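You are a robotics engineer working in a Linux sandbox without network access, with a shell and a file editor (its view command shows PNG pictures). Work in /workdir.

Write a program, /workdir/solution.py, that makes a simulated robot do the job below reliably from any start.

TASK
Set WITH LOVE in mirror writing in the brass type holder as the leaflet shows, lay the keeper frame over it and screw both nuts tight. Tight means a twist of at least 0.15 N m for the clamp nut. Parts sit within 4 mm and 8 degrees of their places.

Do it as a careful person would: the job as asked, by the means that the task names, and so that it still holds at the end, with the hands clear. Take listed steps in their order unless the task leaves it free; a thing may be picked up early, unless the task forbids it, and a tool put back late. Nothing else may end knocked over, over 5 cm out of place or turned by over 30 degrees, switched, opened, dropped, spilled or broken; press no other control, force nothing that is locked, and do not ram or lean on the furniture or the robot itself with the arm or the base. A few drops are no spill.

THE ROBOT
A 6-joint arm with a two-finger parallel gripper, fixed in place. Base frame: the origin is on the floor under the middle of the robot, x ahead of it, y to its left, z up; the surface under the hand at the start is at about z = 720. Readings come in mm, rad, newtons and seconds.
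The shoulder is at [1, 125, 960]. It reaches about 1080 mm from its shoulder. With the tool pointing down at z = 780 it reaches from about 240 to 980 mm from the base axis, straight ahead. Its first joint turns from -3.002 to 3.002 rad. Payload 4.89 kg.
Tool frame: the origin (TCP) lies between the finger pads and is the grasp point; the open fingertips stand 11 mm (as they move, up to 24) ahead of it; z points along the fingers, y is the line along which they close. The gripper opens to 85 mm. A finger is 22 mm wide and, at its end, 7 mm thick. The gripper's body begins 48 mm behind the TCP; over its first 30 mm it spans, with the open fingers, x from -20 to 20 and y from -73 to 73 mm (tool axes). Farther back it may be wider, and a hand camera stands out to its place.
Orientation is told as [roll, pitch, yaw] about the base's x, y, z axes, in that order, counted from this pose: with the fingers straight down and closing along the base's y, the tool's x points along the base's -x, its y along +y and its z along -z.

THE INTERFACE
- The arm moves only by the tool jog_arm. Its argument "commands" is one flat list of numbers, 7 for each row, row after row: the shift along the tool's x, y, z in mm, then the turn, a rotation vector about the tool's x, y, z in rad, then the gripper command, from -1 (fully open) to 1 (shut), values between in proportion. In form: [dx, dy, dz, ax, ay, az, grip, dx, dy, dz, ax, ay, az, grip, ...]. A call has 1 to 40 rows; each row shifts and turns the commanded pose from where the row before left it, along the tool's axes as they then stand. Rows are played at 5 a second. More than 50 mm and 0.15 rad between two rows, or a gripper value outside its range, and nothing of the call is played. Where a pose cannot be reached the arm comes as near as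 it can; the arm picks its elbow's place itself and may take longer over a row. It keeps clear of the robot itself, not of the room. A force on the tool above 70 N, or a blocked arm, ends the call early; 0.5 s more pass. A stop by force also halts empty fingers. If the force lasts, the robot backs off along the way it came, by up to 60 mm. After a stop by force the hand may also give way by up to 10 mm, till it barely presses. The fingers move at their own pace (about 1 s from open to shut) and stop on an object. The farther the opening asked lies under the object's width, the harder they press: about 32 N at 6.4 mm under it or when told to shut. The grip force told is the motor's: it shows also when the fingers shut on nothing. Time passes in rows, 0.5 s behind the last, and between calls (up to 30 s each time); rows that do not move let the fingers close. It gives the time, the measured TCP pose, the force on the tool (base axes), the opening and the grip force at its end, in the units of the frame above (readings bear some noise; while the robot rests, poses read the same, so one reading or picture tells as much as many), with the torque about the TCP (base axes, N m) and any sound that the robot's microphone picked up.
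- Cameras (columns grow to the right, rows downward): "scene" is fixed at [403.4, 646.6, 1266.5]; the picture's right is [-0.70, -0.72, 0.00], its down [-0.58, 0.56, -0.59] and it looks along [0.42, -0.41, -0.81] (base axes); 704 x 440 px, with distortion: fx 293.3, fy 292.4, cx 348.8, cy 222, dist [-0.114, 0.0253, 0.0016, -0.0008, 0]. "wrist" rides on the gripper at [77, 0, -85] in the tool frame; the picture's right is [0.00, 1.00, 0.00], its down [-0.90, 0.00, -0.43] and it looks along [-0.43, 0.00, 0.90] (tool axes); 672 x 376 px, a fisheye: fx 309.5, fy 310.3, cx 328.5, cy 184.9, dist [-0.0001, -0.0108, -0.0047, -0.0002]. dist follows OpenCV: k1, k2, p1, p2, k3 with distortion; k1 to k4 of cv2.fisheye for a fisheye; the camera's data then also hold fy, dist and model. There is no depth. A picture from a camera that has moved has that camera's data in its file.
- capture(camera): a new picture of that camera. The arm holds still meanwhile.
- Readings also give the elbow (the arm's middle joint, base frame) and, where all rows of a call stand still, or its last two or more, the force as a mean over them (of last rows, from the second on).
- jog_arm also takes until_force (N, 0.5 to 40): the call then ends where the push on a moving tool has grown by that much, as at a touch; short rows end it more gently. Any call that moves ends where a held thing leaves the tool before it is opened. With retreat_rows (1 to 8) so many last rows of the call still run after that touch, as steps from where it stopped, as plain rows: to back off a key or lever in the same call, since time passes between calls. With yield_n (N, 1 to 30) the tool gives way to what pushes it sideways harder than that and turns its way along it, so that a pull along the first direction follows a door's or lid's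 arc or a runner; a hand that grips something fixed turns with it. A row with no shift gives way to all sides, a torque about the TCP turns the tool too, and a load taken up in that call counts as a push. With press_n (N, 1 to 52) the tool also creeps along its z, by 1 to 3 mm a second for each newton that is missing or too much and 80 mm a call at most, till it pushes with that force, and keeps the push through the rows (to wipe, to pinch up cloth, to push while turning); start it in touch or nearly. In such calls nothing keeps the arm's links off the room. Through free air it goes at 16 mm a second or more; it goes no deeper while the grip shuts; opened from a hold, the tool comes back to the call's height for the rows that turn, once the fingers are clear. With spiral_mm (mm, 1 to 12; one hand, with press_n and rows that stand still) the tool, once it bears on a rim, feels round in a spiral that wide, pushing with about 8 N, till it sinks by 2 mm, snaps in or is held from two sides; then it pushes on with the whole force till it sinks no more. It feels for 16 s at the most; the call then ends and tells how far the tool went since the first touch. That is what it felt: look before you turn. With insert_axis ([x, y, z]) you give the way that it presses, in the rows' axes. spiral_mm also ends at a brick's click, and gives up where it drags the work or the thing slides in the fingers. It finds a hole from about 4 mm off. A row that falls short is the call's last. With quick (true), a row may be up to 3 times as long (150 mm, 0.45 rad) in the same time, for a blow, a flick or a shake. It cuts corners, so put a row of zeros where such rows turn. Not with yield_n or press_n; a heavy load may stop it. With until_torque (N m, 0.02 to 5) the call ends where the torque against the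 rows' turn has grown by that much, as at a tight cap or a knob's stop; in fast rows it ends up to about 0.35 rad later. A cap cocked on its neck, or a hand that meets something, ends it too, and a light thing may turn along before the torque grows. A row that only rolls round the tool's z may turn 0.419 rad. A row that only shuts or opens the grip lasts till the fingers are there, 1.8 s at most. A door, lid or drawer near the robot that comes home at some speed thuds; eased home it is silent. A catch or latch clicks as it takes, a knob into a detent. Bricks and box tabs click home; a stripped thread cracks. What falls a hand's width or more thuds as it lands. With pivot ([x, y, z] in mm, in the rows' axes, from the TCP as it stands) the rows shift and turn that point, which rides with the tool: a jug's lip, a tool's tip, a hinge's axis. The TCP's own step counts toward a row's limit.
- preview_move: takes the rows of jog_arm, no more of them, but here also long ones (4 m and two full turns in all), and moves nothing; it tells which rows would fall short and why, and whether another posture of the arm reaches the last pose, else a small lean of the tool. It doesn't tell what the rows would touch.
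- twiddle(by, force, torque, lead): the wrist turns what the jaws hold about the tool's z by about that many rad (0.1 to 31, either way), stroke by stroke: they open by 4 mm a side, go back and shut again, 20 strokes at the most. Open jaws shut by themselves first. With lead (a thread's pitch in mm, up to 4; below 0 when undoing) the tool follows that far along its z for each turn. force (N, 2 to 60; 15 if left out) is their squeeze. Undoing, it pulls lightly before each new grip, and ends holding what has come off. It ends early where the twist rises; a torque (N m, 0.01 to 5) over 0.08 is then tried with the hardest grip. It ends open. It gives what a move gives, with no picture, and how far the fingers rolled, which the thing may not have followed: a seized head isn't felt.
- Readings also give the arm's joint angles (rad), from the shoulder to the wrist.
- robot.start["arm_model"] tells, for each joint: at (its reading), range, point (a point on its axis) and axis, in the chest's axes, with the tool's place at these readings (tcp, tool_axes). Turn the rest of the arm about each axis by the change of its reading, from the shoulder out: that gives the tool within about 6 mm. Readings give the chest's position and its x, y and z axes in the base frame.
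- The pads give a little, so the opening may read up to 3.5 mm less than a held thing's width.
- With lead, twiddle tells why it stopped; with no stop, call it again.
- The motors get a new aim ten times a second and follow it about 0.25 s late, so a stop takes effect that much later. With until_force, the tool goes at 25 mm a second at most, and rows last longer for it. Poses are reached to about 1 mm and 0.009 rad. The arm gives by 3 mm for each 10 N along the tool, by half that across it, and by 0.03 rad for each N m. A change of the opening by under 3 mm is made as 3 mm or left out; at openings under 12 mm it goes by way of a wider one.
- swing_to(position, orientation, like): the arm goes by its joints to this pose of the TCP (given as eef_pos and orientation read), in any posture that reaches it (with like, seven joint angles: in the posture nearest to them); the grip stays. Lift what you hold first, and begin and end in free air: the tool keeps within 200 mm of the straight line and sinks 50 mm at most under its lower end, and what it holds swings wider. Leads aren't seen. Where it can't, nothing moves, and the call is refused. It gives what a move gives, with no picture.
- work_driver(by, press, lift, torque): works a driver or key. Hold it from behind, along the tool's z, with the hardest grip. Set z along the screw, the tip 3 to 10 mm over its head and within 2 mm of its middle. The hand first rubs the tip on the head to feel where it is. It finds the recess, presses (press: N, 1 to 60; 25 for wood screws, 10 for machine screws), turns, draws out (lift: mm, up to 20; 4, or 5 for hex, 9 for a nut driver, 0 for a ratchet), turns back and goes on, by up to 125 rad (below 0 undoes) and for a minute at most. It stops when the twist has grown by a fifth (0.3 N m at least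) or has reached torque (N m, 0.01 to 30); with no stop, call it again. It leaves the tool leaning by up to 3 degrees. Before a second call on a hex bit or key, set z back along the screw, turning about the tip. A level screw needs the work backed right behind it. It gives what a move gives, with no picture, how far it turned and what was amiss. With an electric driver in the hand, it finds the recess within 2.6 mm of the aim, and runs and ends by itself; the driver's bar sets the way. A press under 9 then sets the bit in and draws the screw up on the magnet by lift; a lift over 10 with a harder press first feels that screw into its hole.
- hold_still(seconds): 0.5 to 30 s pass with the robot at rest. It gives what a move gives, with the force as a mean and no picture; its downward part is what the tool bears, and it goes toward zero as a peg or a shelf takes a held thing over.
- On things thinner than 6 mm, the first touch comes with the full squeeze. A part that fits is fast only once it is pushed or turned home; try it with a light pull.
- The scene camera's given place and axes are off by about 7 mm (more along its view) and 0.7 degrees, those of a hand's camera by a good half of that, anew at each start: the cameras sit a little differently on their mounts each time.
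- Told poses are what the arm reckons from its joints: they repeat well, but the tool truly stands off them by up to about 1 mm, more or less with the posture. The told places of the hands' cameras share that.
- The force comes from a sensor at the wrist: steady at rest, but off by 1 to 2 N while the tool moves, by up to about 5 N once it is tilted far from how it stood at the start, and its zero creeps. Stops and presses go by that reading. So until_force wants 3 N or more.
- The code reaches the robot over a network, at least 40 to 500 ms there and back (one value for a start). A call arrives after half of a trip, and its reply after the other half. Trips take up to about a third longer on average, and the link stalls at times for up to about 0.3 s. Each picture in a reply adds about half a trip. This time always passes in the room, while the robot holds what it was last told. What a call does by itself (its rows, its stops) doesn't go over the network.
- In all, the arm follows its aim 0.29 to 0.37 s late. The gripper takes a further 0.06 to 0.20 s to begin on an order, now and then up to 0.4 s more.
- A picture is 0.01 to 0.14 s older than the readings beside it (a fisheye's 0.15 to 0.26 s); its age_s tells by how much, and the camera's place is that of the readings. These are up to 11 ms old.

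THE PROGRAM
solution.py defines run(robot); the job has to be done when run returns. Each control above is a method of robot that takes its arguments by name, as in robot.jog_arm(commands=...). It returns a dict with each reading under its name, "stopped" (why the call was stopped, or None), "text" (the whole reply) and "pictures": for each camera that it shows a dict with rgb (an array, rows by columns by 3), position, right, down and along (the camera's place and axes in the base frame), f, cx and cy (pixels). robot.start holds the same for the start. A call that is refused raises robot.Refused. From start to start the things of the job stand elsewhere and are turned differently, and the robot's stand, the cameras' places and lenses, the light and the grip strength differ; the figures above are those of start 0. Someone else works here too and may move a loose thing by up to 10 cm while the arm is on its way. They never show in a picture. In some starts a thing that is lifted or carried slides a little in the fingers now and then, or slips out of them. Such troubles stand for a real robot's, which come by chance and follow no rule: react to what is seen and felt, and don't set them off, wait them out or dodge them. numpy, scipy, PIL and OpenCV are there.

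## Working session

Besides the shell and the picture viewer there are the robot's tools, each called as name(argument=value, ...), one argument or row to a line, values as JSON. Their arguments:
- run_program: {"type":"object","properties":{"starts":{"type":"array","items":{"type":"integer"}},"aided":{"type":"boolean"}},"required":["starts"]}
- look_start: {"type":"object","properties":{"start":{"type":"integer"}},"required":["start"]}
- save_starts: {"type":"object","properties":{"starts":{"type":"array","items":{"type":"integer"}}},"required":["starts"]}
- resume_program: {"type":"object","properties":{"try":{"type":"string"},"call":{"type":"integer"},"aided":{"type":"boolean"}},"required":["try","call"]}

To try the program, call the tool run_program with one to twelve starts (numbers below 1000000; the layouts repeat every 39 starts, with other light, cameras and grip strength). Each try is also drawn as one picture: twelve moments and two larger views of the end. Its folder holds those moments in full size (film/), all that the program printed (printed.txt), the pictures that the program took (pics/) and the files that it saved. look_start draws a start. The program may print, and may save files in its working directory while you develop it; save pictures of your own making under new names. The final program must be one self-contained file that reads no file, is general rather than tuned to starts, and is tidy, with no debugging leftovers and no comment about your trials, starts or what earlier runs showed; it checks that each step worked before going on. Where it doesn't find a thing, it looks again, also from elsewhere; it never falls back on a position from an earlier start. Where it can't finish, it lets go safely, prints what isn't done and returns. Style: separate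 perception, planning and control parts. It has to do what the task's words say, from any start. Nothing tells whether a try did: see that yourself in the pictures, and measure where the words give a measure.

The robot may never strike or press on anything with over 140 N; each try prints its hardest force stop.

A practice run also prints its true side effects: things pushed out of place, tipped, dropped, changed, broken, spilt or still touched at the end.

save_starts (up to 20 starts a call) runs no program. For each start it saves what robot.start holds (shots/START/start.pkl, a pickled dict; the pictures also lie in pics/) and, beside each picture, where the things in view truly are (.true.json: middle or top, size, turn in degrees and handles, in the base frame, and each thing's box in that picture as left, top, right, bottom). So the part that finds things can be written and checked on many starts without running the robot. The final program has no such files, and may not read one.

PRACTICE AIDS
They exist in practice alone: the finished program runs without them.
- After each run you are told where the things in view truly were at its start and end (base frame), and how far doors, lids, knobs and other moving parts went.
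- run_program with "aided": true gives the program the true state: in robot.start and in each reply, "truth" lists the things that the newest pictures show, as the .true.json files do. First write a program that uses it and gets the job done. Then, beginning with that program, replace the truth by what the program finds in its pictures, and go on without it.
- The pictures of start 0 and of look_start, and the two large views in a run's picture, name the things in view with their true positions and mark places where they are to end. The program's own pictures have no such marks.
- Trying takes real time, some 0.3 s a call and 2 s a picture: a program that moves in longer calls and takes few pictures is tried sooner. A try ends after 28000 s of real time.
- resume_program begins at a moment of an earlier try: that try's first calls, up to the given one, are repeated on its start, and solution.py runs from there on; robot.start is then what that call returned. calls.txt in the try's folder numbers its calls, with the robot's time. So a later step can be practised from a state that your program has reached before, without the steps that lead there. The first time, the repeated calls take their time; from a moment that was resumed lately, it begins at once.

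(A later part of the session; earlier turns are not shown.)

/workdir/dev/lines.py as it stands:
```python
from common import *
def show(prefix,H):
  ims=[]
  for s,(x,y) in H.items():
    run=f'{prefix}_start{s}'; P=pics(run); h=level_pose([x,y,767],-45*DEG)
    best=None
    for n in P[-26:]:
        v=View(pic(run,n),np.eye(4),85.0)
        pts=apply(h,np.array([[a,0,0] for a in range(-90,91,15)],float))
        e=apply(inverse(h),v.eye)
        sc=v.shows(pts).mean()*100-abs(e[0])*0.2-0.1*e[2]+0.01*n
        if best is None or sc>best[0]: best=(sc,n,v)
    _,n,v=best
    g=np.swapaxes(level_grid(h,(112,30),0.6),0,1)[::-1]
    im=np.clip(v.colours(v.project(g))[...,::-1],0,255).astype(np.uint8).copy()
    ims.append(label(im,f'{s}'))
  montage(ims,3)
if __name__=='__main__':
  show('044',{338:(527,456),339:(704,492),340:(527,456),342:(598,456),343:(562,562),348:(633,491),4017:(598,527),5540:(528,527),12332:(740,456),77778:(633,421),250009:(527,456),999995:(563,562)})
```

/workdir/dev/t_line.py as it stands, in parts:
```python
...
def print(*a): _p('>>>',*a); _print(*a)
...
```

run_program(
  starts=[343,401,417,436,452,489,6011,7302,48213,310577,654321,888002],
)

```text
start 343: the program ran to its end; ended at 1570 s after 844 calls; force stops 0; side effects: none; picture: runs/047_start343/film.png
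truly, at the start (base frame, mm): letter w slug middle [367.0, 505.0, 731.0], turned 35.0 degrees; letter i slug middle [553.0, 492.0, 741.0], turned 180.0 degrees; letter t slug middle [296.0, 634.0, 741.0], turned 180.0 degrees; letter h slug middle [407.0, 605.0, 741.0], turned -75.0 degrees; spacer slug middle [609.0, 442.0, 738.0], turned -19.0 degrees; letter l slug middle [378.0, 732.0, 741.0], turned -45.0 degrees; letter o slug middle [294.0, 744.0, 729.0], turned -52.0 degrees; letter v slug middle [447.0, 527.0, 741.0], turned -9.0 degrees; letter e slug middle [548.0, 428.0, 741.0], turned -42.0 degrees; keeper frame middle [640.0, 640.0, 742.0], turned -45.0 degrees; clamp nut middle [746.0, 478.0, 749.0], turned -45.0 degrees; letter k slug middle [367.0, 651.0, 741.0], turned -45.0 degrees; letter n slug middle [449.0, 661.0, 741.0], turned -45.0 degrees; type holder middle [562.0, 562.0, 745.0], turned -45.0 degrees; type kit board middle [569.0, 569.0, 733.0], turned -45.0 degrees
truly, at the end (base frame, mm): letter w slug middle [600.0, 524.0, 749.0], turned -45.0 degrees; letter i slug middle [589.0, 535.0, 749.0], turned 135.0 degrees; letter t slug middle [581.0, 543.0, 749.0], turned -45.0 degrees; letter h slug middle [570.0, 554.0, 749.0], turned 135.0 degrees; spacer slug middle [562.0, 563.0, 746.0], turned 135.0 degrees; letter l slug middle [555.0, 570.0, 749.0], turned -45.0 degrees; letter o slug middle [544.0, 580.0, 749.0], turned 135.0 degrees; letter v slug middle [532.0, 592.0, 749.0], turned -45.0 degrees; letter e slug middle [522.0, 603.0, 749.0], turned -45.0 degrees; keeper frame middle [562.0, 562.0, 746.0], turned -45.0 degrees; clamp nut middle [502.0, 623.0, 756.0], turned 81.0 degrees; clamp nut middle [623.0, 501.0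, 756.0], turned 85.0 degrees; letter n slug middle [449.0, 661.0, 741.0], turned -45.0 degrees; type holder middle [562.0, 562.0, 745.0], turned -45.0 degrees; type kit board middle [569.0, 569.0, 733.0], turned -45.0 degrees; letter k slug middle [367.0, 651.0, 741.0], turned -45.0 degrees
A nut is down on the keeper frame and holds 0.31 N m.
A nut is down on the keeper frame and holds 0.34 N m.
Done.

start 401: the program ran to its end; ended at 1706 s after 859 calls; force stops 0; side effects: none; picture: runs/047_start401/film.png
truly, at the start (base frame, mm): letter w slug middle [380.0, 540.0, 741.0], turned -108.0 degrees; letter i slug middle [706.0, 264.0, 731.0], turned -9.0 degrees; letter t slug middle [388.0, 438.0, 731.0], turned -141.0 degrees; letter h slug middle [299.0, 559.0, 741.0], turned -33.0 degrees; spacer slug middle [733.0, 294.0, 728.0], turned 106.0 degrees; letter l slug middle [467.0, 464.0, 741.0], turned 73.0 degrees; letter o slug middle [417.0, 503.0, 741.0], turned -40.0 degrees; letter v slug middle [540.0, 334.0, 741.0], turned 96.0 degrees; letter e slug middle [486.0, 370.0, 741.0], turned 68.0 degrees; keeper frame middle [605.0, 605.0, 742.0], turned -45.0 degrees; clamp nut middle [442.0, 711.0, 749.0], turned -45.0 degrees; clamp nut middle [711.0, 442.0, 749.0], turned -45.0 degrees; type holder middle [527.0, 527.0, 745.0], turned -45.0 degrees; type kit board middle [534.0, 534.0, 733.0], turned -45.0 degrees
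truly, at the end (base frame, mm): letter w slug middle [565.0, 488.0, 749.0], turned -45.0 degrees; letter i slug middle [554.0, 500.0, 749.0], turned -45.0 degrees; letter t slug middle [546.0, 508.0, 749.0], turned -45.0 degrees; letter h slug middle [535.0, 519.0, 749.0], turned 135.0 degrees; letter l slug middle [520.0, 534.0, 749.0], turned -45.0 degrees; letter o slug middle [509.0, 544.0, 749.0], turned 135.0 degrees; letter v slug middle [497.0, 556.0, 749.0], turned -45.0 degrees; letter e slug middle [487.0, 567.0, 749.0], turned -45.0 degrees; keeper frame middle [528.0, 526.0, 746.0], turned -45.0 degrees; clamp nut middle [466.0, 587.0, 756.0], turned 91.0 degrees; clamp nut middle [588.0, 465.0, 756.0], turned 86.0 degrees; letter n slug middle [414.0, 626.0, 741.0], turned -45.0 degrees; letter k slug middle [332.0, 615.0, 741.0], turned -45.0 degrees; type holder middle [527.0, 526.0, 745.0], turned -45.0 degrees; type kit board middle [534.0, 534.0, 733.0], turned -45.0 degrees; foil type leaflet middle [723.0, 723.0, 853.0], turned -45.0 degrees
Could not yet set the line of type: a move was cut short (stopped in row 7: the held thing left the tool; the commanded pose is now the measured one).
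A nut is down on the keeper frame and holds 0.30 N m.
A nut is down on the keeper frame and holds 0.30 N m.
Done.

start 417: the program ran to its end; ended at 1686 s after 804 calls; force stops 0; side effects: none; picture: runs/047_start417/film.png
truly, at the start (base frame, mm): letter w slug middle [561.0, 429.0, 741.0], turned 16.0 degrees; letter i slug middle [619.0, 477.0, 741.0], turned -122.0 degrees; letter t slug middle [490.0, 528.0, 741.0], turned 70.0 degrees; letter h slug middle [416.0, 614.0, 741.0], turned 136.0 degrees; spacer slug middle [838.0, 230.0, 738.0], turned -59.0 degrees; letter l slug middle [655.0, 354.0, 741.0], turned -10.0 degrees; letter o slug middle [583.0, 503.0, 741.0], turned 90.0 degrees; letter v slug middle [764.0, 360.0, 741.0], turned 36.0 degrees; letter e slug middle [643.0, 437.0, 741.0], turned -38.0 degrees; keeper frame middle [781.0, 569.0, 742.0], turned -45.0 degrees; clamp nut middle [619.0, 675.0, 749.0], turned -45.0 degrees; clamp nut middle [887.0, 407.0, 749.0], turned -45.0 degrees; letter k slug middle [509.0, 580.0, 741.0], turned -45.0 degrees
truly, at the end (base frame, mm): letter w slug middle [742.0, 452.0, 749.0], turned -45.0 degrees; letter i slug middle [731.0, 464.0, 749.0], turned -45.0 degrees; letter t slug middle [722.0, 472.0, 749.0], turned -45.0 degrees; letter h slug middle [711.0, 483.0, 749.0], turned -45.0 degrees; spacer slug middle [703.0, 492.0, 746.0], turned 135.0 degrees; letter l slug middle [696.0, 498.0, 749.0], turned -45.0 degrees; letter o slug middle [686.0, 509.0, 749.0], turned 135.0 degrees; letter v slug middle [674.0, 521.0, 749.0], turned -45.0 degrees; letter e slug middle [664.0, 531.0, 749.0], turned -45.0 degrees; keeper frame middle [704.0, 490.0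, 746.0], turned -45.0 degrees; clamp nut middle [643.0, 552.0, 756.0], turned 83.0 degrees; clamp nut middle [764.0, 430.0, 756.0], turned -94.0 degrees; letter n slug middle [590.0, 590.0, 741.0], turned -45.0 degrees; type holder middle [704.0, 491.0, 745.0], turned -45.0 degrees; type kit board middle [711.0, 498.0, 733.0], turned -45.0 degrees; letter k slug middle [509.0, 580.0, 741.0], turned -45.0 degrees
A nut is down on the keeper frame and holds 0.32 N m.
A nut is down on the keeper frame and holds 0.32 N m.
Done.

start 436: the program ran to its end; ended at 1822 s after 1026 calls; force stops 0; side effects: none; picture: runs/047_start436/film.png
truly, at the start (base frame, mm): letter w slug middle [619.0, 410.0, 741.0], turned 110.0 degrees; letter i slug middle [683.0, 234.0, 741.0], turned -138.0 degrees; letter t slug middle [449.0, 466.0, 741.0], turned -180.0 degrees; letter h slug middle [600.0, 349.0, 741.0], turned -168.0 degrees; spacer slug middle [745.0, 193.0, 738.0], turned -179.0 degrees; letter l slug middle [499.0, 512.0, 741.0], turned 60.0 degrees; letter o slug middle [456.0, 653.0, 741.0], turned 0.0 degrees; letter v slug middle [518.0, 363.0, 728.0], turned -9.0 degrees; letter e slug middle [495.0, 385.0, 731.0], turned -22.0 degrees; keeper frame middle [746.0, 534.0, 742.0], turned -45.0 degrees; clamp nut middle [583.0, 640.0, 749.0], turned -45.0 degrees; clamp nut middle [852.0, 372.0, 749.0], turned -45.0 degrees; letter k slug middle [474.0, 545.0, 741.0], turned -45.0 degrees; type holder middle [668.0, 456.0, 745.0], turned -45.0 degrees; letter n slug middle [555.0, 555.0, 741.0], turned -45.0 degrees; type kit board middle [675.0, 463.0, 733.0], turned -45.0 degrees
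truly, at the end (base frame, mm): letter w slug middle [707.0, 419.0, 749.0], turned -45.0 degrees; letter i slug middle [696.0, 430.0, 749.0], turned -45.0 degrees; letter t slug middle [688.0, 438.0, 749.0], turned -45.0 degrees; letter h slug middle [677.0, 449.0, 749.0], turned -45.0 degrees; spacer slug middle [668.0, 458.0, 746.0], turned -45.0 degrees; letter l slug middle [662.0, 464.0, 749.0], turned -45.0 degrees; letter o slug middle [651.0, 475.0, 749.0], turned -45.0 degrees; letter v slug middle [639.0, 487.0, 749.0], turned -45.0 degrees; letter e slug middle [629.0, 497.0, 749.0], turned -45.0 degrees; keeper frame middle [669.0, 457.0, 746.0], turned -45.0 degrees; clamp nut middle [608.0, 518.0, 756.0], turned 89.0 degrees; clamp nut middle [730.0, 396.0, 756.0], turned 89.0 degrees; letter n slug middle [555.0, 556.0, 741.0], turned -45.0 degrees; letter k slug middle [474.0, 545.0, 741.0], turned -45.0 degrees; type holder middle [669.0, 457.0, 745.0], turned -45.0 degrees; type kit board middle [675.0, 464.0, 733.0], turned -45.0 degrees
Could not yet set the line of type: a move was cut short (stopped in row 19: the held thing left the tool; the commanded pose is now the measured one).
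A nut is down on the keeper frame and holds 0.26 N m.
A nut is down on the keeper frame and holds 0.29 N m.
Done.

start 452: the program ran to its end; ended at 1664 s after 896 calls; force stops 0; side effects: none; picture: runs/047_start452/film.png
truly, at the start (base frame, mm): letter w slug middle [505.0, 389.0, 741.0], turned 87.0 degrees; letter i slug middle [540.0, 429.0, 741.0], turned 145.0 degrees; letter t slug middle [305.0, 505.0, 727.0], turned -136.0 degrees; letter h slug middle [405.0, 415.0, 736.0], turned -25.0 degrees; spacer slug middle [714.0, 263.0, 738.0], turned 86.0 degrees; letter l slug middle [490.0, 330.0, 731.0], turned 110.0 degrees; letter o slug middle [279.0, 597.0, 732.0], turned 30.0 degrees; letter v slug middle [595.0, 275.0, 741.0], turned -101.0 degrees; letter e slug middle [603.0, 339.0, 741.0], turned 3.0 degrees; keeper frame middle [675.0, 534.0, 742.0], turned -45.0 degrees; clamp nut middle [513.0, 640.0, 749.0], turned -45.0 degrees; clamp nut middle [781.0, 371.0, 749.0], turned -45.0 degrees; type holder middle [598.0, 456.0, 745.0], turned -45.0 degrees; type kit board middle [605.0, 463.0, 733.0], turned -45.0 degrees
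truly, at the end (base frame, mm): letter w slug middle [636.0, 417.0, 749.0], turned -45.0 degrees; letter i slug middle [624.0, 429.0, 749.0], turned 135.0 degrees; letter t slug middle [616.0, 437.0, 749.0], turned -45.0 degrees; letter h slug middle [605.0, 448.0, 749.0], turned 135.0 degrees; spacer slug middle [597.0, 456.0, 746.0], turned -45.0 degrees; letter l slug middle [590.0, 463.0, 749.0], turned -45.0 degrees; letter o slug middle [579.0, 474.0, 749.0], turned -45.0 degrees; letter v slug middle [567.0, 486.0, 749.0], turned -45.0 degrees; letter e slug middle [557.0, 496.0, 749.0], turned -45.0 degrees; keeper frame middle [598.0, 456.0, 746.0], turned -45.0 degrees; clamp nut middle [537.0, 517.0, 756.0], turned 85.0 degrees; clamp nut middle [658.0, 395.0, 756.0], turned 85.0 degrees; letter n slug middle [484.0, 555.0, 741.0], turned -45.0 degrees; type holder middle [597.0, 456.0, 745.0], turned -45.0 degrees; type kit board middle [605.0, 463.0, 733.0], turned -45.0 degrees; letter k slug middle [403.0, 544.0, 741.0], turned -45.0 degrees
A nut is down on the keeper frame and holds 0.31 N m.
A nut is down on the keeper frame and holds 0.30 N m.
Done.

start 489: the program ran to its end; ended at 1530 s after 836 calls; force stops 0; side effects: none; picture: runs/047_start489/film.png
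truly, at the start (base frame, mm): letter w slug middle [617.0, 276.0, 737.0], turned 105.0 degrees; letter i slug middle [394.0, 556.0, 741.0], turned -3.0 degrees; letter t slug middle [336.0, 689.0, 741.0], turned -57.0 degrees; letter h slug middle [250.0, 716.0, 732.0], turned 38.0 degrees; spacer slug middle [573.0, 371.0, 738.0], turned -98.0 degrees; letter l slug middle [457.0, 559.0, 741.0], turned 51.0 degrees; letter o slug middle [465.0, 474.0, 741.0], turned 107.0 degrees; letter v slug middle [586.0, 450.0, 741.0], turned 5.0 degrees; letter e slug middle [514.0, 441.0, 741.0], turned 29.0 degrees; keeper frame middle [640.0, 640.0, 742.0], turned -45.0 degrees; clamp nut middle [477.0, 746.0, 749.0], turned -45.0 degrees; clamp nut middle [746.0, 477.0, 749.0], turned -45.0 degrees; letter k slug middle [368.0, 651.0, 741.0], turned -45.0 degrees
truly, at the end (base frame, mm): letter w slug middle [601.0, 524.0, 749.0], turned -45.0 degrees; letter i slug middle [590.0, 536.0, 749.0], turned -45.0 degrees; letter t slug middle [581.0, 543.0, 749.0], turned -45.0 degrees; letter h slug middle [571.0, 554.0, 749.0], turned -45.0 degrees; spacer slug middle [562.0, 563.0, 746.0], turned 135.0 degrees; letter l slug middle [555.0, 570.0, 749.0], turned -45.0 degrees; letter o slug middle [545.0, 580.0, 749.0], turned 135.0 degrees; letter v slug middle [533.0, 592.0, 749.0], turned -45.0 degrees; letter e slug middle [523.0, 603.0, 749.0], turned -45.0 degrees; keeper frame middle [563.0, 563.0, 746.0], turned -45.0 degrees; clamp nut middle [502.0, 623.0, 756.0], turned 89.0 degrees; clamp nut middle [624.0, 501.0, 756.0], turned 87.0 degrees; letter n slug middle [449.0, 661.0, 741.0], turned -45.0 degrees; type holder middle [563.0, 562.0, 745.0],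 turned -45.0 degrees; type kit board middle [569.0, 569.0, 733.0], turned -45.0 degrees; letter k slug middle [368.0, 651.0, 741.0], turned -45.0 degrees
A nut is down on the keeper frame and holds 0.30 N m.
A nut is down on the keeper frame and holds 0.29 N m.
Done.

start 6011: the program ran to its end; ended at 1756 s after 1012 calls; force stops 0; side effects: none; picture: runs/047_start6011/film.png
truly, at the start (base frame, mm): letter w slug middle [701.0, 449.0, 741.0], turned 148.0 degrees; letter i slug middle [702.0, 310.0, 732.0], turned -36.0 degrees; letter t slug middle [732.0, 418.0, 741.0], turned -97.0 degrees; letter h slug middle [525.0, 725.0, 741.0], turned -69.0 degrees; spacer slug middle [824.0, 322.0, 738.0], turned -89.0 degrees; letter l slug middle [583.0, 474.0, 741.0], turned 96.0 degrees; letter o slug middle [532.0, 542.0, 741.0], turned -16.0 degrees; letter v slug middle [817.0, 417.0, 741.0], turned -132.0 degrees; letter e slug middle [655.0, 510.0, 741.0], turned 110.0 degrees; keeper frame middle [817.0, 605.0, 742.0], turned -45.0 degrees; clamp nut middle [654.0, 711.0, 749.0], turned -45.0 degrees; clamp nut middle [923.0, 442.0, 749.0], turned -45.0 degrees
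truly, at the end (base frame, mm): letter w slug middle [777.0, 488.0, 749.0], turned -45.0 degrees; letter i slug middle [766.0, 499.0, 749.0], turned 135.0 degrees; letter t slug middle [758.0, 507.0, 749.0], turned -45.0 degrees; letter h slug middle [747.0, 518.0, 749.0], turned 135.0 degrees; spacer slug middle [738.0, 527.0, 746.0], turned 135.0 degrees; letter l slug middle [731.0, 533.0, 749.0], turned -45.0 degrees; letter o slug middle [721.0, 544.0, 749.0], turned 135.0 degrees; letter v slug middle [709.0, 556.0, 749.0], turned -45.0 degrees; letter e slug middle [699.0, 566.0, 749.0], turned -45.0 degrees; keeper frame middle [739.0, 526.0, 746.0], turned -45.0 degrees; clamp nut middle [678.0, 587.0, 756.0], turned 126.0 degrees; clamp nut middle [800.0, 465.0, 756.0], turned -131.0 degrees; letter n slug middle [626.0, 626.0, 741.0], turned -45.0 degrees; letter k slug middle [544.0, 615.0, 741.0], turned -45.0 degrees; type holder middle [739.0, 526.0, 745.0], turned -45.0 degrees; type kit board middle [746.0, 534.0, 733.0], turned -45.0 degrees
Could not yet set the line of type: a move was cut short (stopped in row 4: the held thing left the tool; the commanded pose is now the measured one).
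Could not yet set the line of type: a move was cut short (stopped in row 6: the held thing left the tool; the commanded pose is now the measured one).
Could not yet lay the keeper frame on: a move was cut short (stopped in row 4: the held thing left the tool; the commanded pose is now the measured one).
A nut is down on the keeper frame and holds 0.29 N m.
A nut is down on the keeper frame and holds 0.28 N m.
Done.

start 7302: the program ran to its end; ended at 1539 s after 862 calls; force stops 0; side effects: none; picture: runs/047_start7302/film.png
truly, at the start (base frame, mm): letter w slug middle [485.0, 361.0, 741.0], turned 26.0 degrees; letter i slug middle [424.0, 368.0, 741.0], turned -33.0 degrees; letter t slug middle [450.0, 334.0, 741.0], turned -148.0 degrees; letter h slug middle [280.0, 451.0, 728.0], turned 73.0 degrees; spacer slug middle [639.0, 244.0, 738.0], turned -125.0 degrees; letter l slug middle [234.0, 518.0, 731.0], turned 57.0 degrees; letter o slug middle [445.0, 427.0, 741.0], turned 162.0 degrees; letter v slug middle [528.0, 216.0, 731.0], turned 85.0 degrees; letter e slug middle [368.0, 377.0, 731.0], turned 17.0 degrees; keeper frame middle [569.0, 569.0, 742.0], turned -45.0 degrees; clamp nut middle [407.0, 675.0, 749.0], turned -45.0 degrees; clamp nut middle [675.0, 407.0, 749.0], turned -45.0 degrees; letter k slug middle [297.0, 580.0, 741.0], turned -45.0 degrees
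truly, at the end (base frame, mm): letter w slug middle [530.0, 453.0, 749.0], turned -45.0 degrees; letter i slug middle [519.0, 465.0, 749.0], turned -45.0 degrees; letter t slug middle [511.0, 473.0, 749.0], turned -45.0 degrees; letter h slug middle [500.0, 484.0, 749.0], turned 135.0 degrees; spacer slug middle [492.0, 492.0, 746.0], turned -45.0 degrees; letter l slug middle [485.0, 499.0, 749.0], turned -45.0 degrees; letter o slug middle [474.0, 509.0, 749.0], turned 135.0 degrees; letter v slug middle [462.0, 522.0, 749.0], turned -45.0 degrees; letter e slug middle [452.0, 532.0, 749.0], turned -45.0 degrees; keeper frame middle [493.0, 492.0, 746.0], turned -45.0 degrees; clamp nut middle [431.0, 552.0, 756.0], turned 84.0 degrees; clamp nut middle [553.0, 430.0, 756.0], turned 81.0 degrees; letter n slug middle [378.0, 590.0, 741.0], turned -45.0 degrees; type holder middle [492.0, 491.0, 745.0], turned -45.0 degrees; type kit board middle [499.0, 499.0, 733.0], turned -45.0 degrees; letter k slug middle [297.0, 580.0, 741.0], turned -45.0 degrees
A nut is down on the keeper frame and holds 0.33 N m.
A nut is down on the keeper frame and holds 0.32 N m.
Done.

start 48213: the program ran to its end; ended at 1566 s after 923 calls; force stops 0; side effects: none; picture: runs/047_start48213/film.png
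truly, at the start (base frame, mm): letter w slug middle [485.0, 361.0, 741.0], turned 26.0 degrees; letter i slug middle [424.0, 368.0, 741.0], turned -33.0 degrees; letter t slug middle [450.0, 334.0, 741.0], turned -148.0 degrees; letter h slug middle [280.0, 451.0, 728.0], turned 73.0 degrees; spacer slug middle [639.0, 244.0, 738.0], turned -125.0 degrees; letter l slug middle [234.0, 518.0, 731.0], turned 57.0 degrees; letter o slug middle [445.0, 427.0, 741.0], turned 162.0 degrees; letter v slug middle [528.0, 216.0, 731.0], turned 85.0 degrees; letter e slug middle [368.0, 377.0, 731.0], turned 17.0 degrees; keeper frame middle [569.0, 569.0, 742.0], turned -45.0 degrees; clamp nut middle [407.0, 675.0, 749.0], turned -45.0 degrees; clamp nut middle [675.0, 407.0, 749.0], turned -45.0 degrees
truly, at the end (base frame, mm): letter w slug middle [530.0, 452.0, 749.0], turned -45.0 degrees; letter i slug middle [518.0, 464.0, 749.0], turned 135.0 degrees; letter t slug middle [510.0, 472.0, 749.0], turned -45.0 degrees; letter h slug middle [499.0, 483.0, 749.0], turned 135.0 degrees; spacer slug middle [491.0, 492.0, 746.0], turned -45.0 degrees; letter l slug middle [484.0, 498.0, 749.0], turned -45.0 degrees; letter o slug middle [473.0, 509.0, 749.0], turned -45.0 degrees; letter v slug middle [462.0, 521.0, 749.0], turned -45.0 degrees; letter e slug middle [451.0, 531.0, 749.0], turned -45.0 degrees; keeper frame middle [492.0, 491.0, 746.0], turned -45.0 degrees; clamp nut middle [431.0, 552.0, 756.0], turned 90.0 degrees; clamp nut middle [552.0, 430.0, 756.0], turned 89.0 degrees; letter n slug middle [378.0, 590.0, 741.0], turned -45.0 degrees; type holder middle [492.0, 491.0, 745.0], turned -45.0 degrees; type kit board middle [499.0, 498.0, 733.0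], turned -45.0 degrees; letter k slug middle [297.0, 580.0, 741.0], turned -45.0 degrees
A nut is down on the keeper frame and holds 0.28 N m.
A nut is down on the keeper frame and holds 0.30 N m.
Done.

start 310577: the program ran to its end; ended at 1779 s after 970 calls; force stops 0; side effects: none; picture: runs/047_start310577/film.png
truly, at the start (base frame, mm): letter w slug middle [754.0, 231.0, 741.0], turned 9.0 degrees; letter i slug middle [688.0, 203.0, 741.0], turned 78.0 degrees; letter t slug middle [581.0, 325.0, 741.0], turned -50.0 degrees; letter h slug middle [502.0, 454.0, 741.0], turned 22.0 degrees; spacer slug middle [467.0, 349.0, 728.0], turned 151.0 degrees; letter l slug middle [477.0, 396.0, 741.0], turned 127.0 degrees; letter o slug middle [344.0, 569.0, 741.0], turned -9.0 degrees; letter v slug middle [508.0, 336.0, 741.0], turned 108.0 degrees; letter e slug middle [735.0, 296.0, 741.0], turned 105.0 degrees; keeper frame middle [675.0, 534.0, 742.0], turned -45.0 degrees; clamp nut middle [513.0, 640.0, 749.0], turned -45.0 degrees; clamp nut middle [781.0, 371.0, 749.0], turned -45.0 degrees; type holder middle [598.0, 456.0, 745.0], turned -45.0 degrees; type kit board middle [605.0, 463.0, 733.0], turned -45.0 degrees; letter n slug middle [484.0, 555.0, 741.0], turned -45.0 degrees; letter k slug middle [403.0, 544.0, 741.0], turned -45.0 degrees
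truly, at the end (base frame, mm): letter w slug middle [636.0, 417.0, 749.0], turned -45.0 degrees; letter i slug middle [624.0, 428.0, 749.0], turned 135.0 degrees; letter t slug middle [616.0, 436.0, 749.0], turned -45.0 degrees; letter h slug middle [605.0, 448.0, 749.0], turned 135.0 degrees; spacer slug middle [597.0, 456.0, 746.0], turned -45.0 degrees; letter l slug middle [590.0, 463.0, 749.0], turned -45.0 degrees; letter o slug middle [579.0, 473.0, 749.0], turned -45.0 degrees; letter v slug middle [567.0, 485.0, 749.0], turned -45.0 degrees; letter e slug middle [557.0, 496.0, 749.0], turned -45.0 degrees; keeper frame middle [597.0, 456.0, 746.0], turned -45.0 degrees; clamp nut middle [537.0, 516.0, 756.0], turned 91.0 degrees; clamp nut middle [658.0, 394.0, 756.0], turned 89.0 degrees; letter n slug middle [484.0, 555.0, 741.0], turned -45.0 degrees; type holder middle [598.0, 455.0, 745.0], turned -45.0 degrees; type kit board middle [605.0, 463.0, 733.0], turned -45.0 degrees; letter k slug middle [403.0, 544.0, 741.0], turned -45.0 degrees
A nut is down on the keeper frame and holds 0.28 N m.
A nut is down on the keeper frame and holds 0.23 N m.
Done.

start 654321: the program ran to its end; ended at 1773 s after 919 calls; force stops 0; side effects: none; picture: runs/047_start654321/film.png
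truly, at the start (base frame, mm): letter w slug middle [468.0, 344.0, 731.0], turned 3.0 degrees; letter i slug middle [611.0, 322.0, 741.0], turned -102.0 degrees; letter t slug middle [520.0, 411.0, 741.0], turned -113.0 degrees; letter h slug middle [585.0, 280.0, 741.0], turned -81.0 degrees; spacer slug middle [636.0, 234.0, 738.0], turned -158.0 degrees; letter l slug middle [481.0, 453.0, 741.0], turned -34.0 degrees; letter o slug middle [321.0, 633.0, 732.0], turned -145.0 degrees; letter v slug middle [706.0, 156.0, 741.0], turned 142.0 degrees; letter e slug middle [761.0, 212.0, 741.0], turned 162.0 degrees; keeper frame middle [675.0, 534.0, 742.0], turned -45.0 degrees; clamp nut middle [513.0, 640.0, 749.0], turned -45.0 degrees; clamp nut middle [781.0, 371.0, 749.0], turned -45.0 degrees; letter k slug middle [403.0, 544.0, 741.0], turned -45.0 degrees; type holder middle [598.0, 456.0, 745.0], turned -45.0 degrees; letter n slug middle [484.0, 555.0, 741.0], turned -45.0 degrees; type kit board middle [605.0, 463.0, 733.0], turned -45.0 degrees
truly, at the end (base frame, mm): letter w slug middle [636.0, 418.0, 749.0], turned -45.0 degrees; letter i slug middle [625.0, 429.0, 749.0], turned -45.0 degrees; letter t slug middle [617.0, 437.0, 749.0], turned -45.0 degrees; letter h slug middle [606.0, 448.0, 749.0], turned 135.0 degrees; spacer slug middle [597.0, 457.0, 746.0], turned -45.0 degrees; letter l slug middle [591.0, 463.0, 749.0], turned -45.0 degrees; letter o slug middle [580.0, 474.0, 749.0], turned 135.0 degrees; letter v slug middle [568.0, 486.0, 749.0], turned -45.0 degrees; letter e slug middle [558.0, 496.0, 749.0], turned -45.0 degrees; keeper frame middle [598.0, 456.0, 746.0], turned -45.0 degrees; clamp nut middle [537.0,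 517.0, 756.0], turned 85.0 degrees; clamp nut middle [659.0, 395.0, 756.0], turned 82.0 degrees; letter n slug middle [484.0, 555.0, 741.0], turned -45.0 degrees; type holder middle [598.0, 456.0, 745.0], turned -45.0 degrees; type kit board middle [605.0, 463.0, 733.0], turned -45.0 degrees; letter k slug middle [403.0, 544.0, 741.0], turned -45.0 degrees
Could not yet set the line of type: the fingers did not close on the letter W.
A nut is down on the keeper frame and holds 0.33 N m.
A nut is down on the keeper frame and holds 0.33 N m.
Done.

start 888002: the program ran to its end; ended at 1658 s after 911 calls; force stops 0; side effects: none; picture: runs/047_start888002/film.png
truly, at the start (base frame, mm): letter w slug middle [380.0, 540.0, 741.0], turned -108.0 degrees; letter i slug middle [706.0, 264.0, 731.0], turned -9.0 degrees; letter t slug middle [388.0, 438.0, 731.0], turned -141.0 degrees; letter h slug middle [299.0, 559.0, 741.0], turned -33.0 degrees; spacer slug middle [733.0, 294.0, 728.0], turned 106.0 degrees; letter l slug middle [467.0, 464.0, 741.0], turned 73.0 degrees; letter o slug middle [417.0, 503.0, 741.0], turned -40.0 degrees; letter v slug middle [540.0, 334.0, 741.0], turned 96.0 degrees; letter e slug middle [486.0, 370.0, 741.0], turned 68.0 degrees; keeper frame middle [605.0, 605.0, 742.0], turned -45.0 degrees; clamp nut middle [442.0, 711.0, 749.0], turned -45.0 degrees; clamp nut middle [711.0, 442.0, 749.0], turned -45.0 degrees; type holder middle [527.0, 527.0, 745.0], turned -45.0 degrees; type kit board middle [534.0, 534.0, 733.0], turned -45.0 degrees; letter k slug middle [332.0, 615.0, 741.0], turned -45.0 degrees; letter n slug middle [414.0, 626.0, 741.0], turned -45.0 degrees
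truly, at the end (base frame, mm): letter w slug middle [565.0, 488.0, 749.0], turned -45.0 degrees; letter i slug middle [554.0, 499.0, 749.0], turned -45.0 degrees; letter t slug middle [546.0, 508.0, 749.0], turned -45.0 degrees; letter h slug middle [535.0, 519.0, 749.0], turned 135.0 degrees; spacer slug middle [526.0, 527.0, 746.0], turned -45.0 degrees; letter l slug middle [520.0, 534.0, 749.0], turned -45.0 degrees; letter o slug middle [509.0, 544.0, 749.0], turned -45.0 degrees; letter v slug middle [497.0, 557.0, 749.0], turned -45.0 degrees; letter e slug middle [487.0, 567.0, 749.0], turned -45.0 degrees; keeper frame middle [528.0, 526.0, 746.0], turned -45.0 degrees; clamp nut middle [466.0, 587.0, 756.0], turned 87.0 degrees; clamp nut middle [588.0, 465.0, 756.0], turned 89.0 degrees; letter n slug middle [414.0, 626.0, 741.0], turned -45.0 degrees; letter k slug middle [332.0, 615.0, 741.0], turned -45.0 degrees; type holder middle [527.0, 526.0, 745.0], turned -45.0 degrees; type kit board middle [534.0, 534.0, 733.0], turned -45.0 degrees
Could not yet lay the keeper frame on: a move was cut short (stopped in row 6: the held thing left the tool; the commanded pose is now the measured one).
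Could not yet lay the keeper frame on: a move was cut short (stopped in row 12: the held thing left the tool; the commanded pose is now the measured one).
A nut is down on the keeper frame and holds 0.32 N m.
A nut is down on the keeper frame and holds 0.33 N m.
Done.
```

```bash
cd /workdir; md5sum solution.py runs/047_start888002/solution.py; grep -nE "open\(|pickle|truth|print\(" solution.py | cut -c1-140; cat runs/047_*/printed.txt | grep -o "holds 0\.[0-9]*" | sort | sed -n '1p;$p'; grep -c "left the tool" runs/047_*/printed.txt | grep -v ":0"; cd dev; python3 -c "
from lines import show
show('047',{343:(562,562),401:(527,526),417:(704,491),436:(669,457),452:(597,456),489:(563,562),6011:(739,526),7302:(492,491),48213:(492,491),310577:(598,455),654321:(598,456),888002:(527,526)})"
```

```text
fb8c19dc4ab6287cf4c27f432089e0a2  solution.py
fb8c19dc4ab6287cf4c27f432089e0a2  runs/047_start888002/solution.py
1773:        print("Not done: " + "; ".join(step[0] for step in steps) if steps else "Done.")
1781:                print(f"Could not yet {name}: {trouble}.")
1976:            print(f"While making safe: {trouble}.")
1983:            print(f"While withdrawing: {trouble}.")
2073:        print(f"A nut is down on the keeper frame and holds {torque:.2f} N m.")
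holds 0.23
holds 0.34
runs/047_start401/printed.txt:1
runs/047_start436/printed.txt:1
runs/047_start6011/printed.txt:3
runs/047_start888002/printed.txt:2
```

View /workdir/v.png

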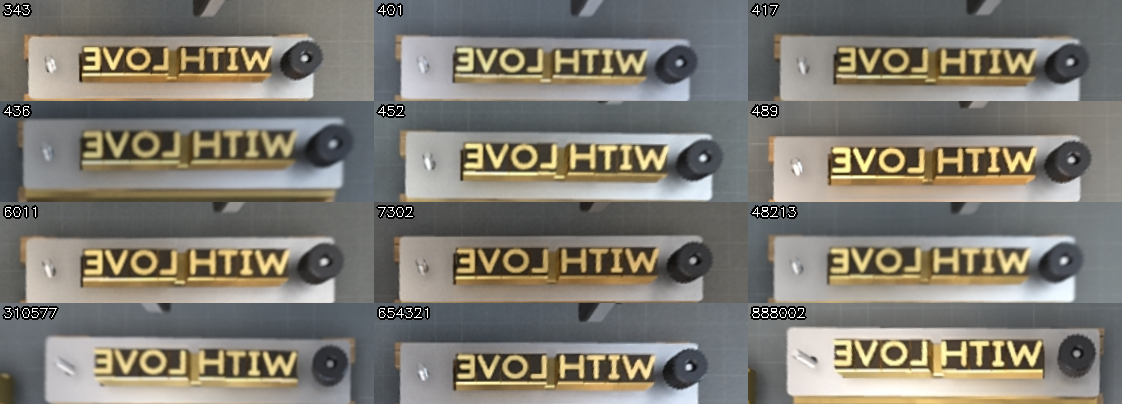

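```bash
cd /workdir && md5sum solution.py && python3 -c "import ast;ast.parse(open('solution.py').read());print('parses')" && wc -l solution.py && grep -nE "open\(|np\.load|pickle|imread|imwrite|truth" solution.py | head
```

```text
fb8c19dc4ab6287cf4c27f432089e0a2  solution.py
parses
2161 solution.py
```

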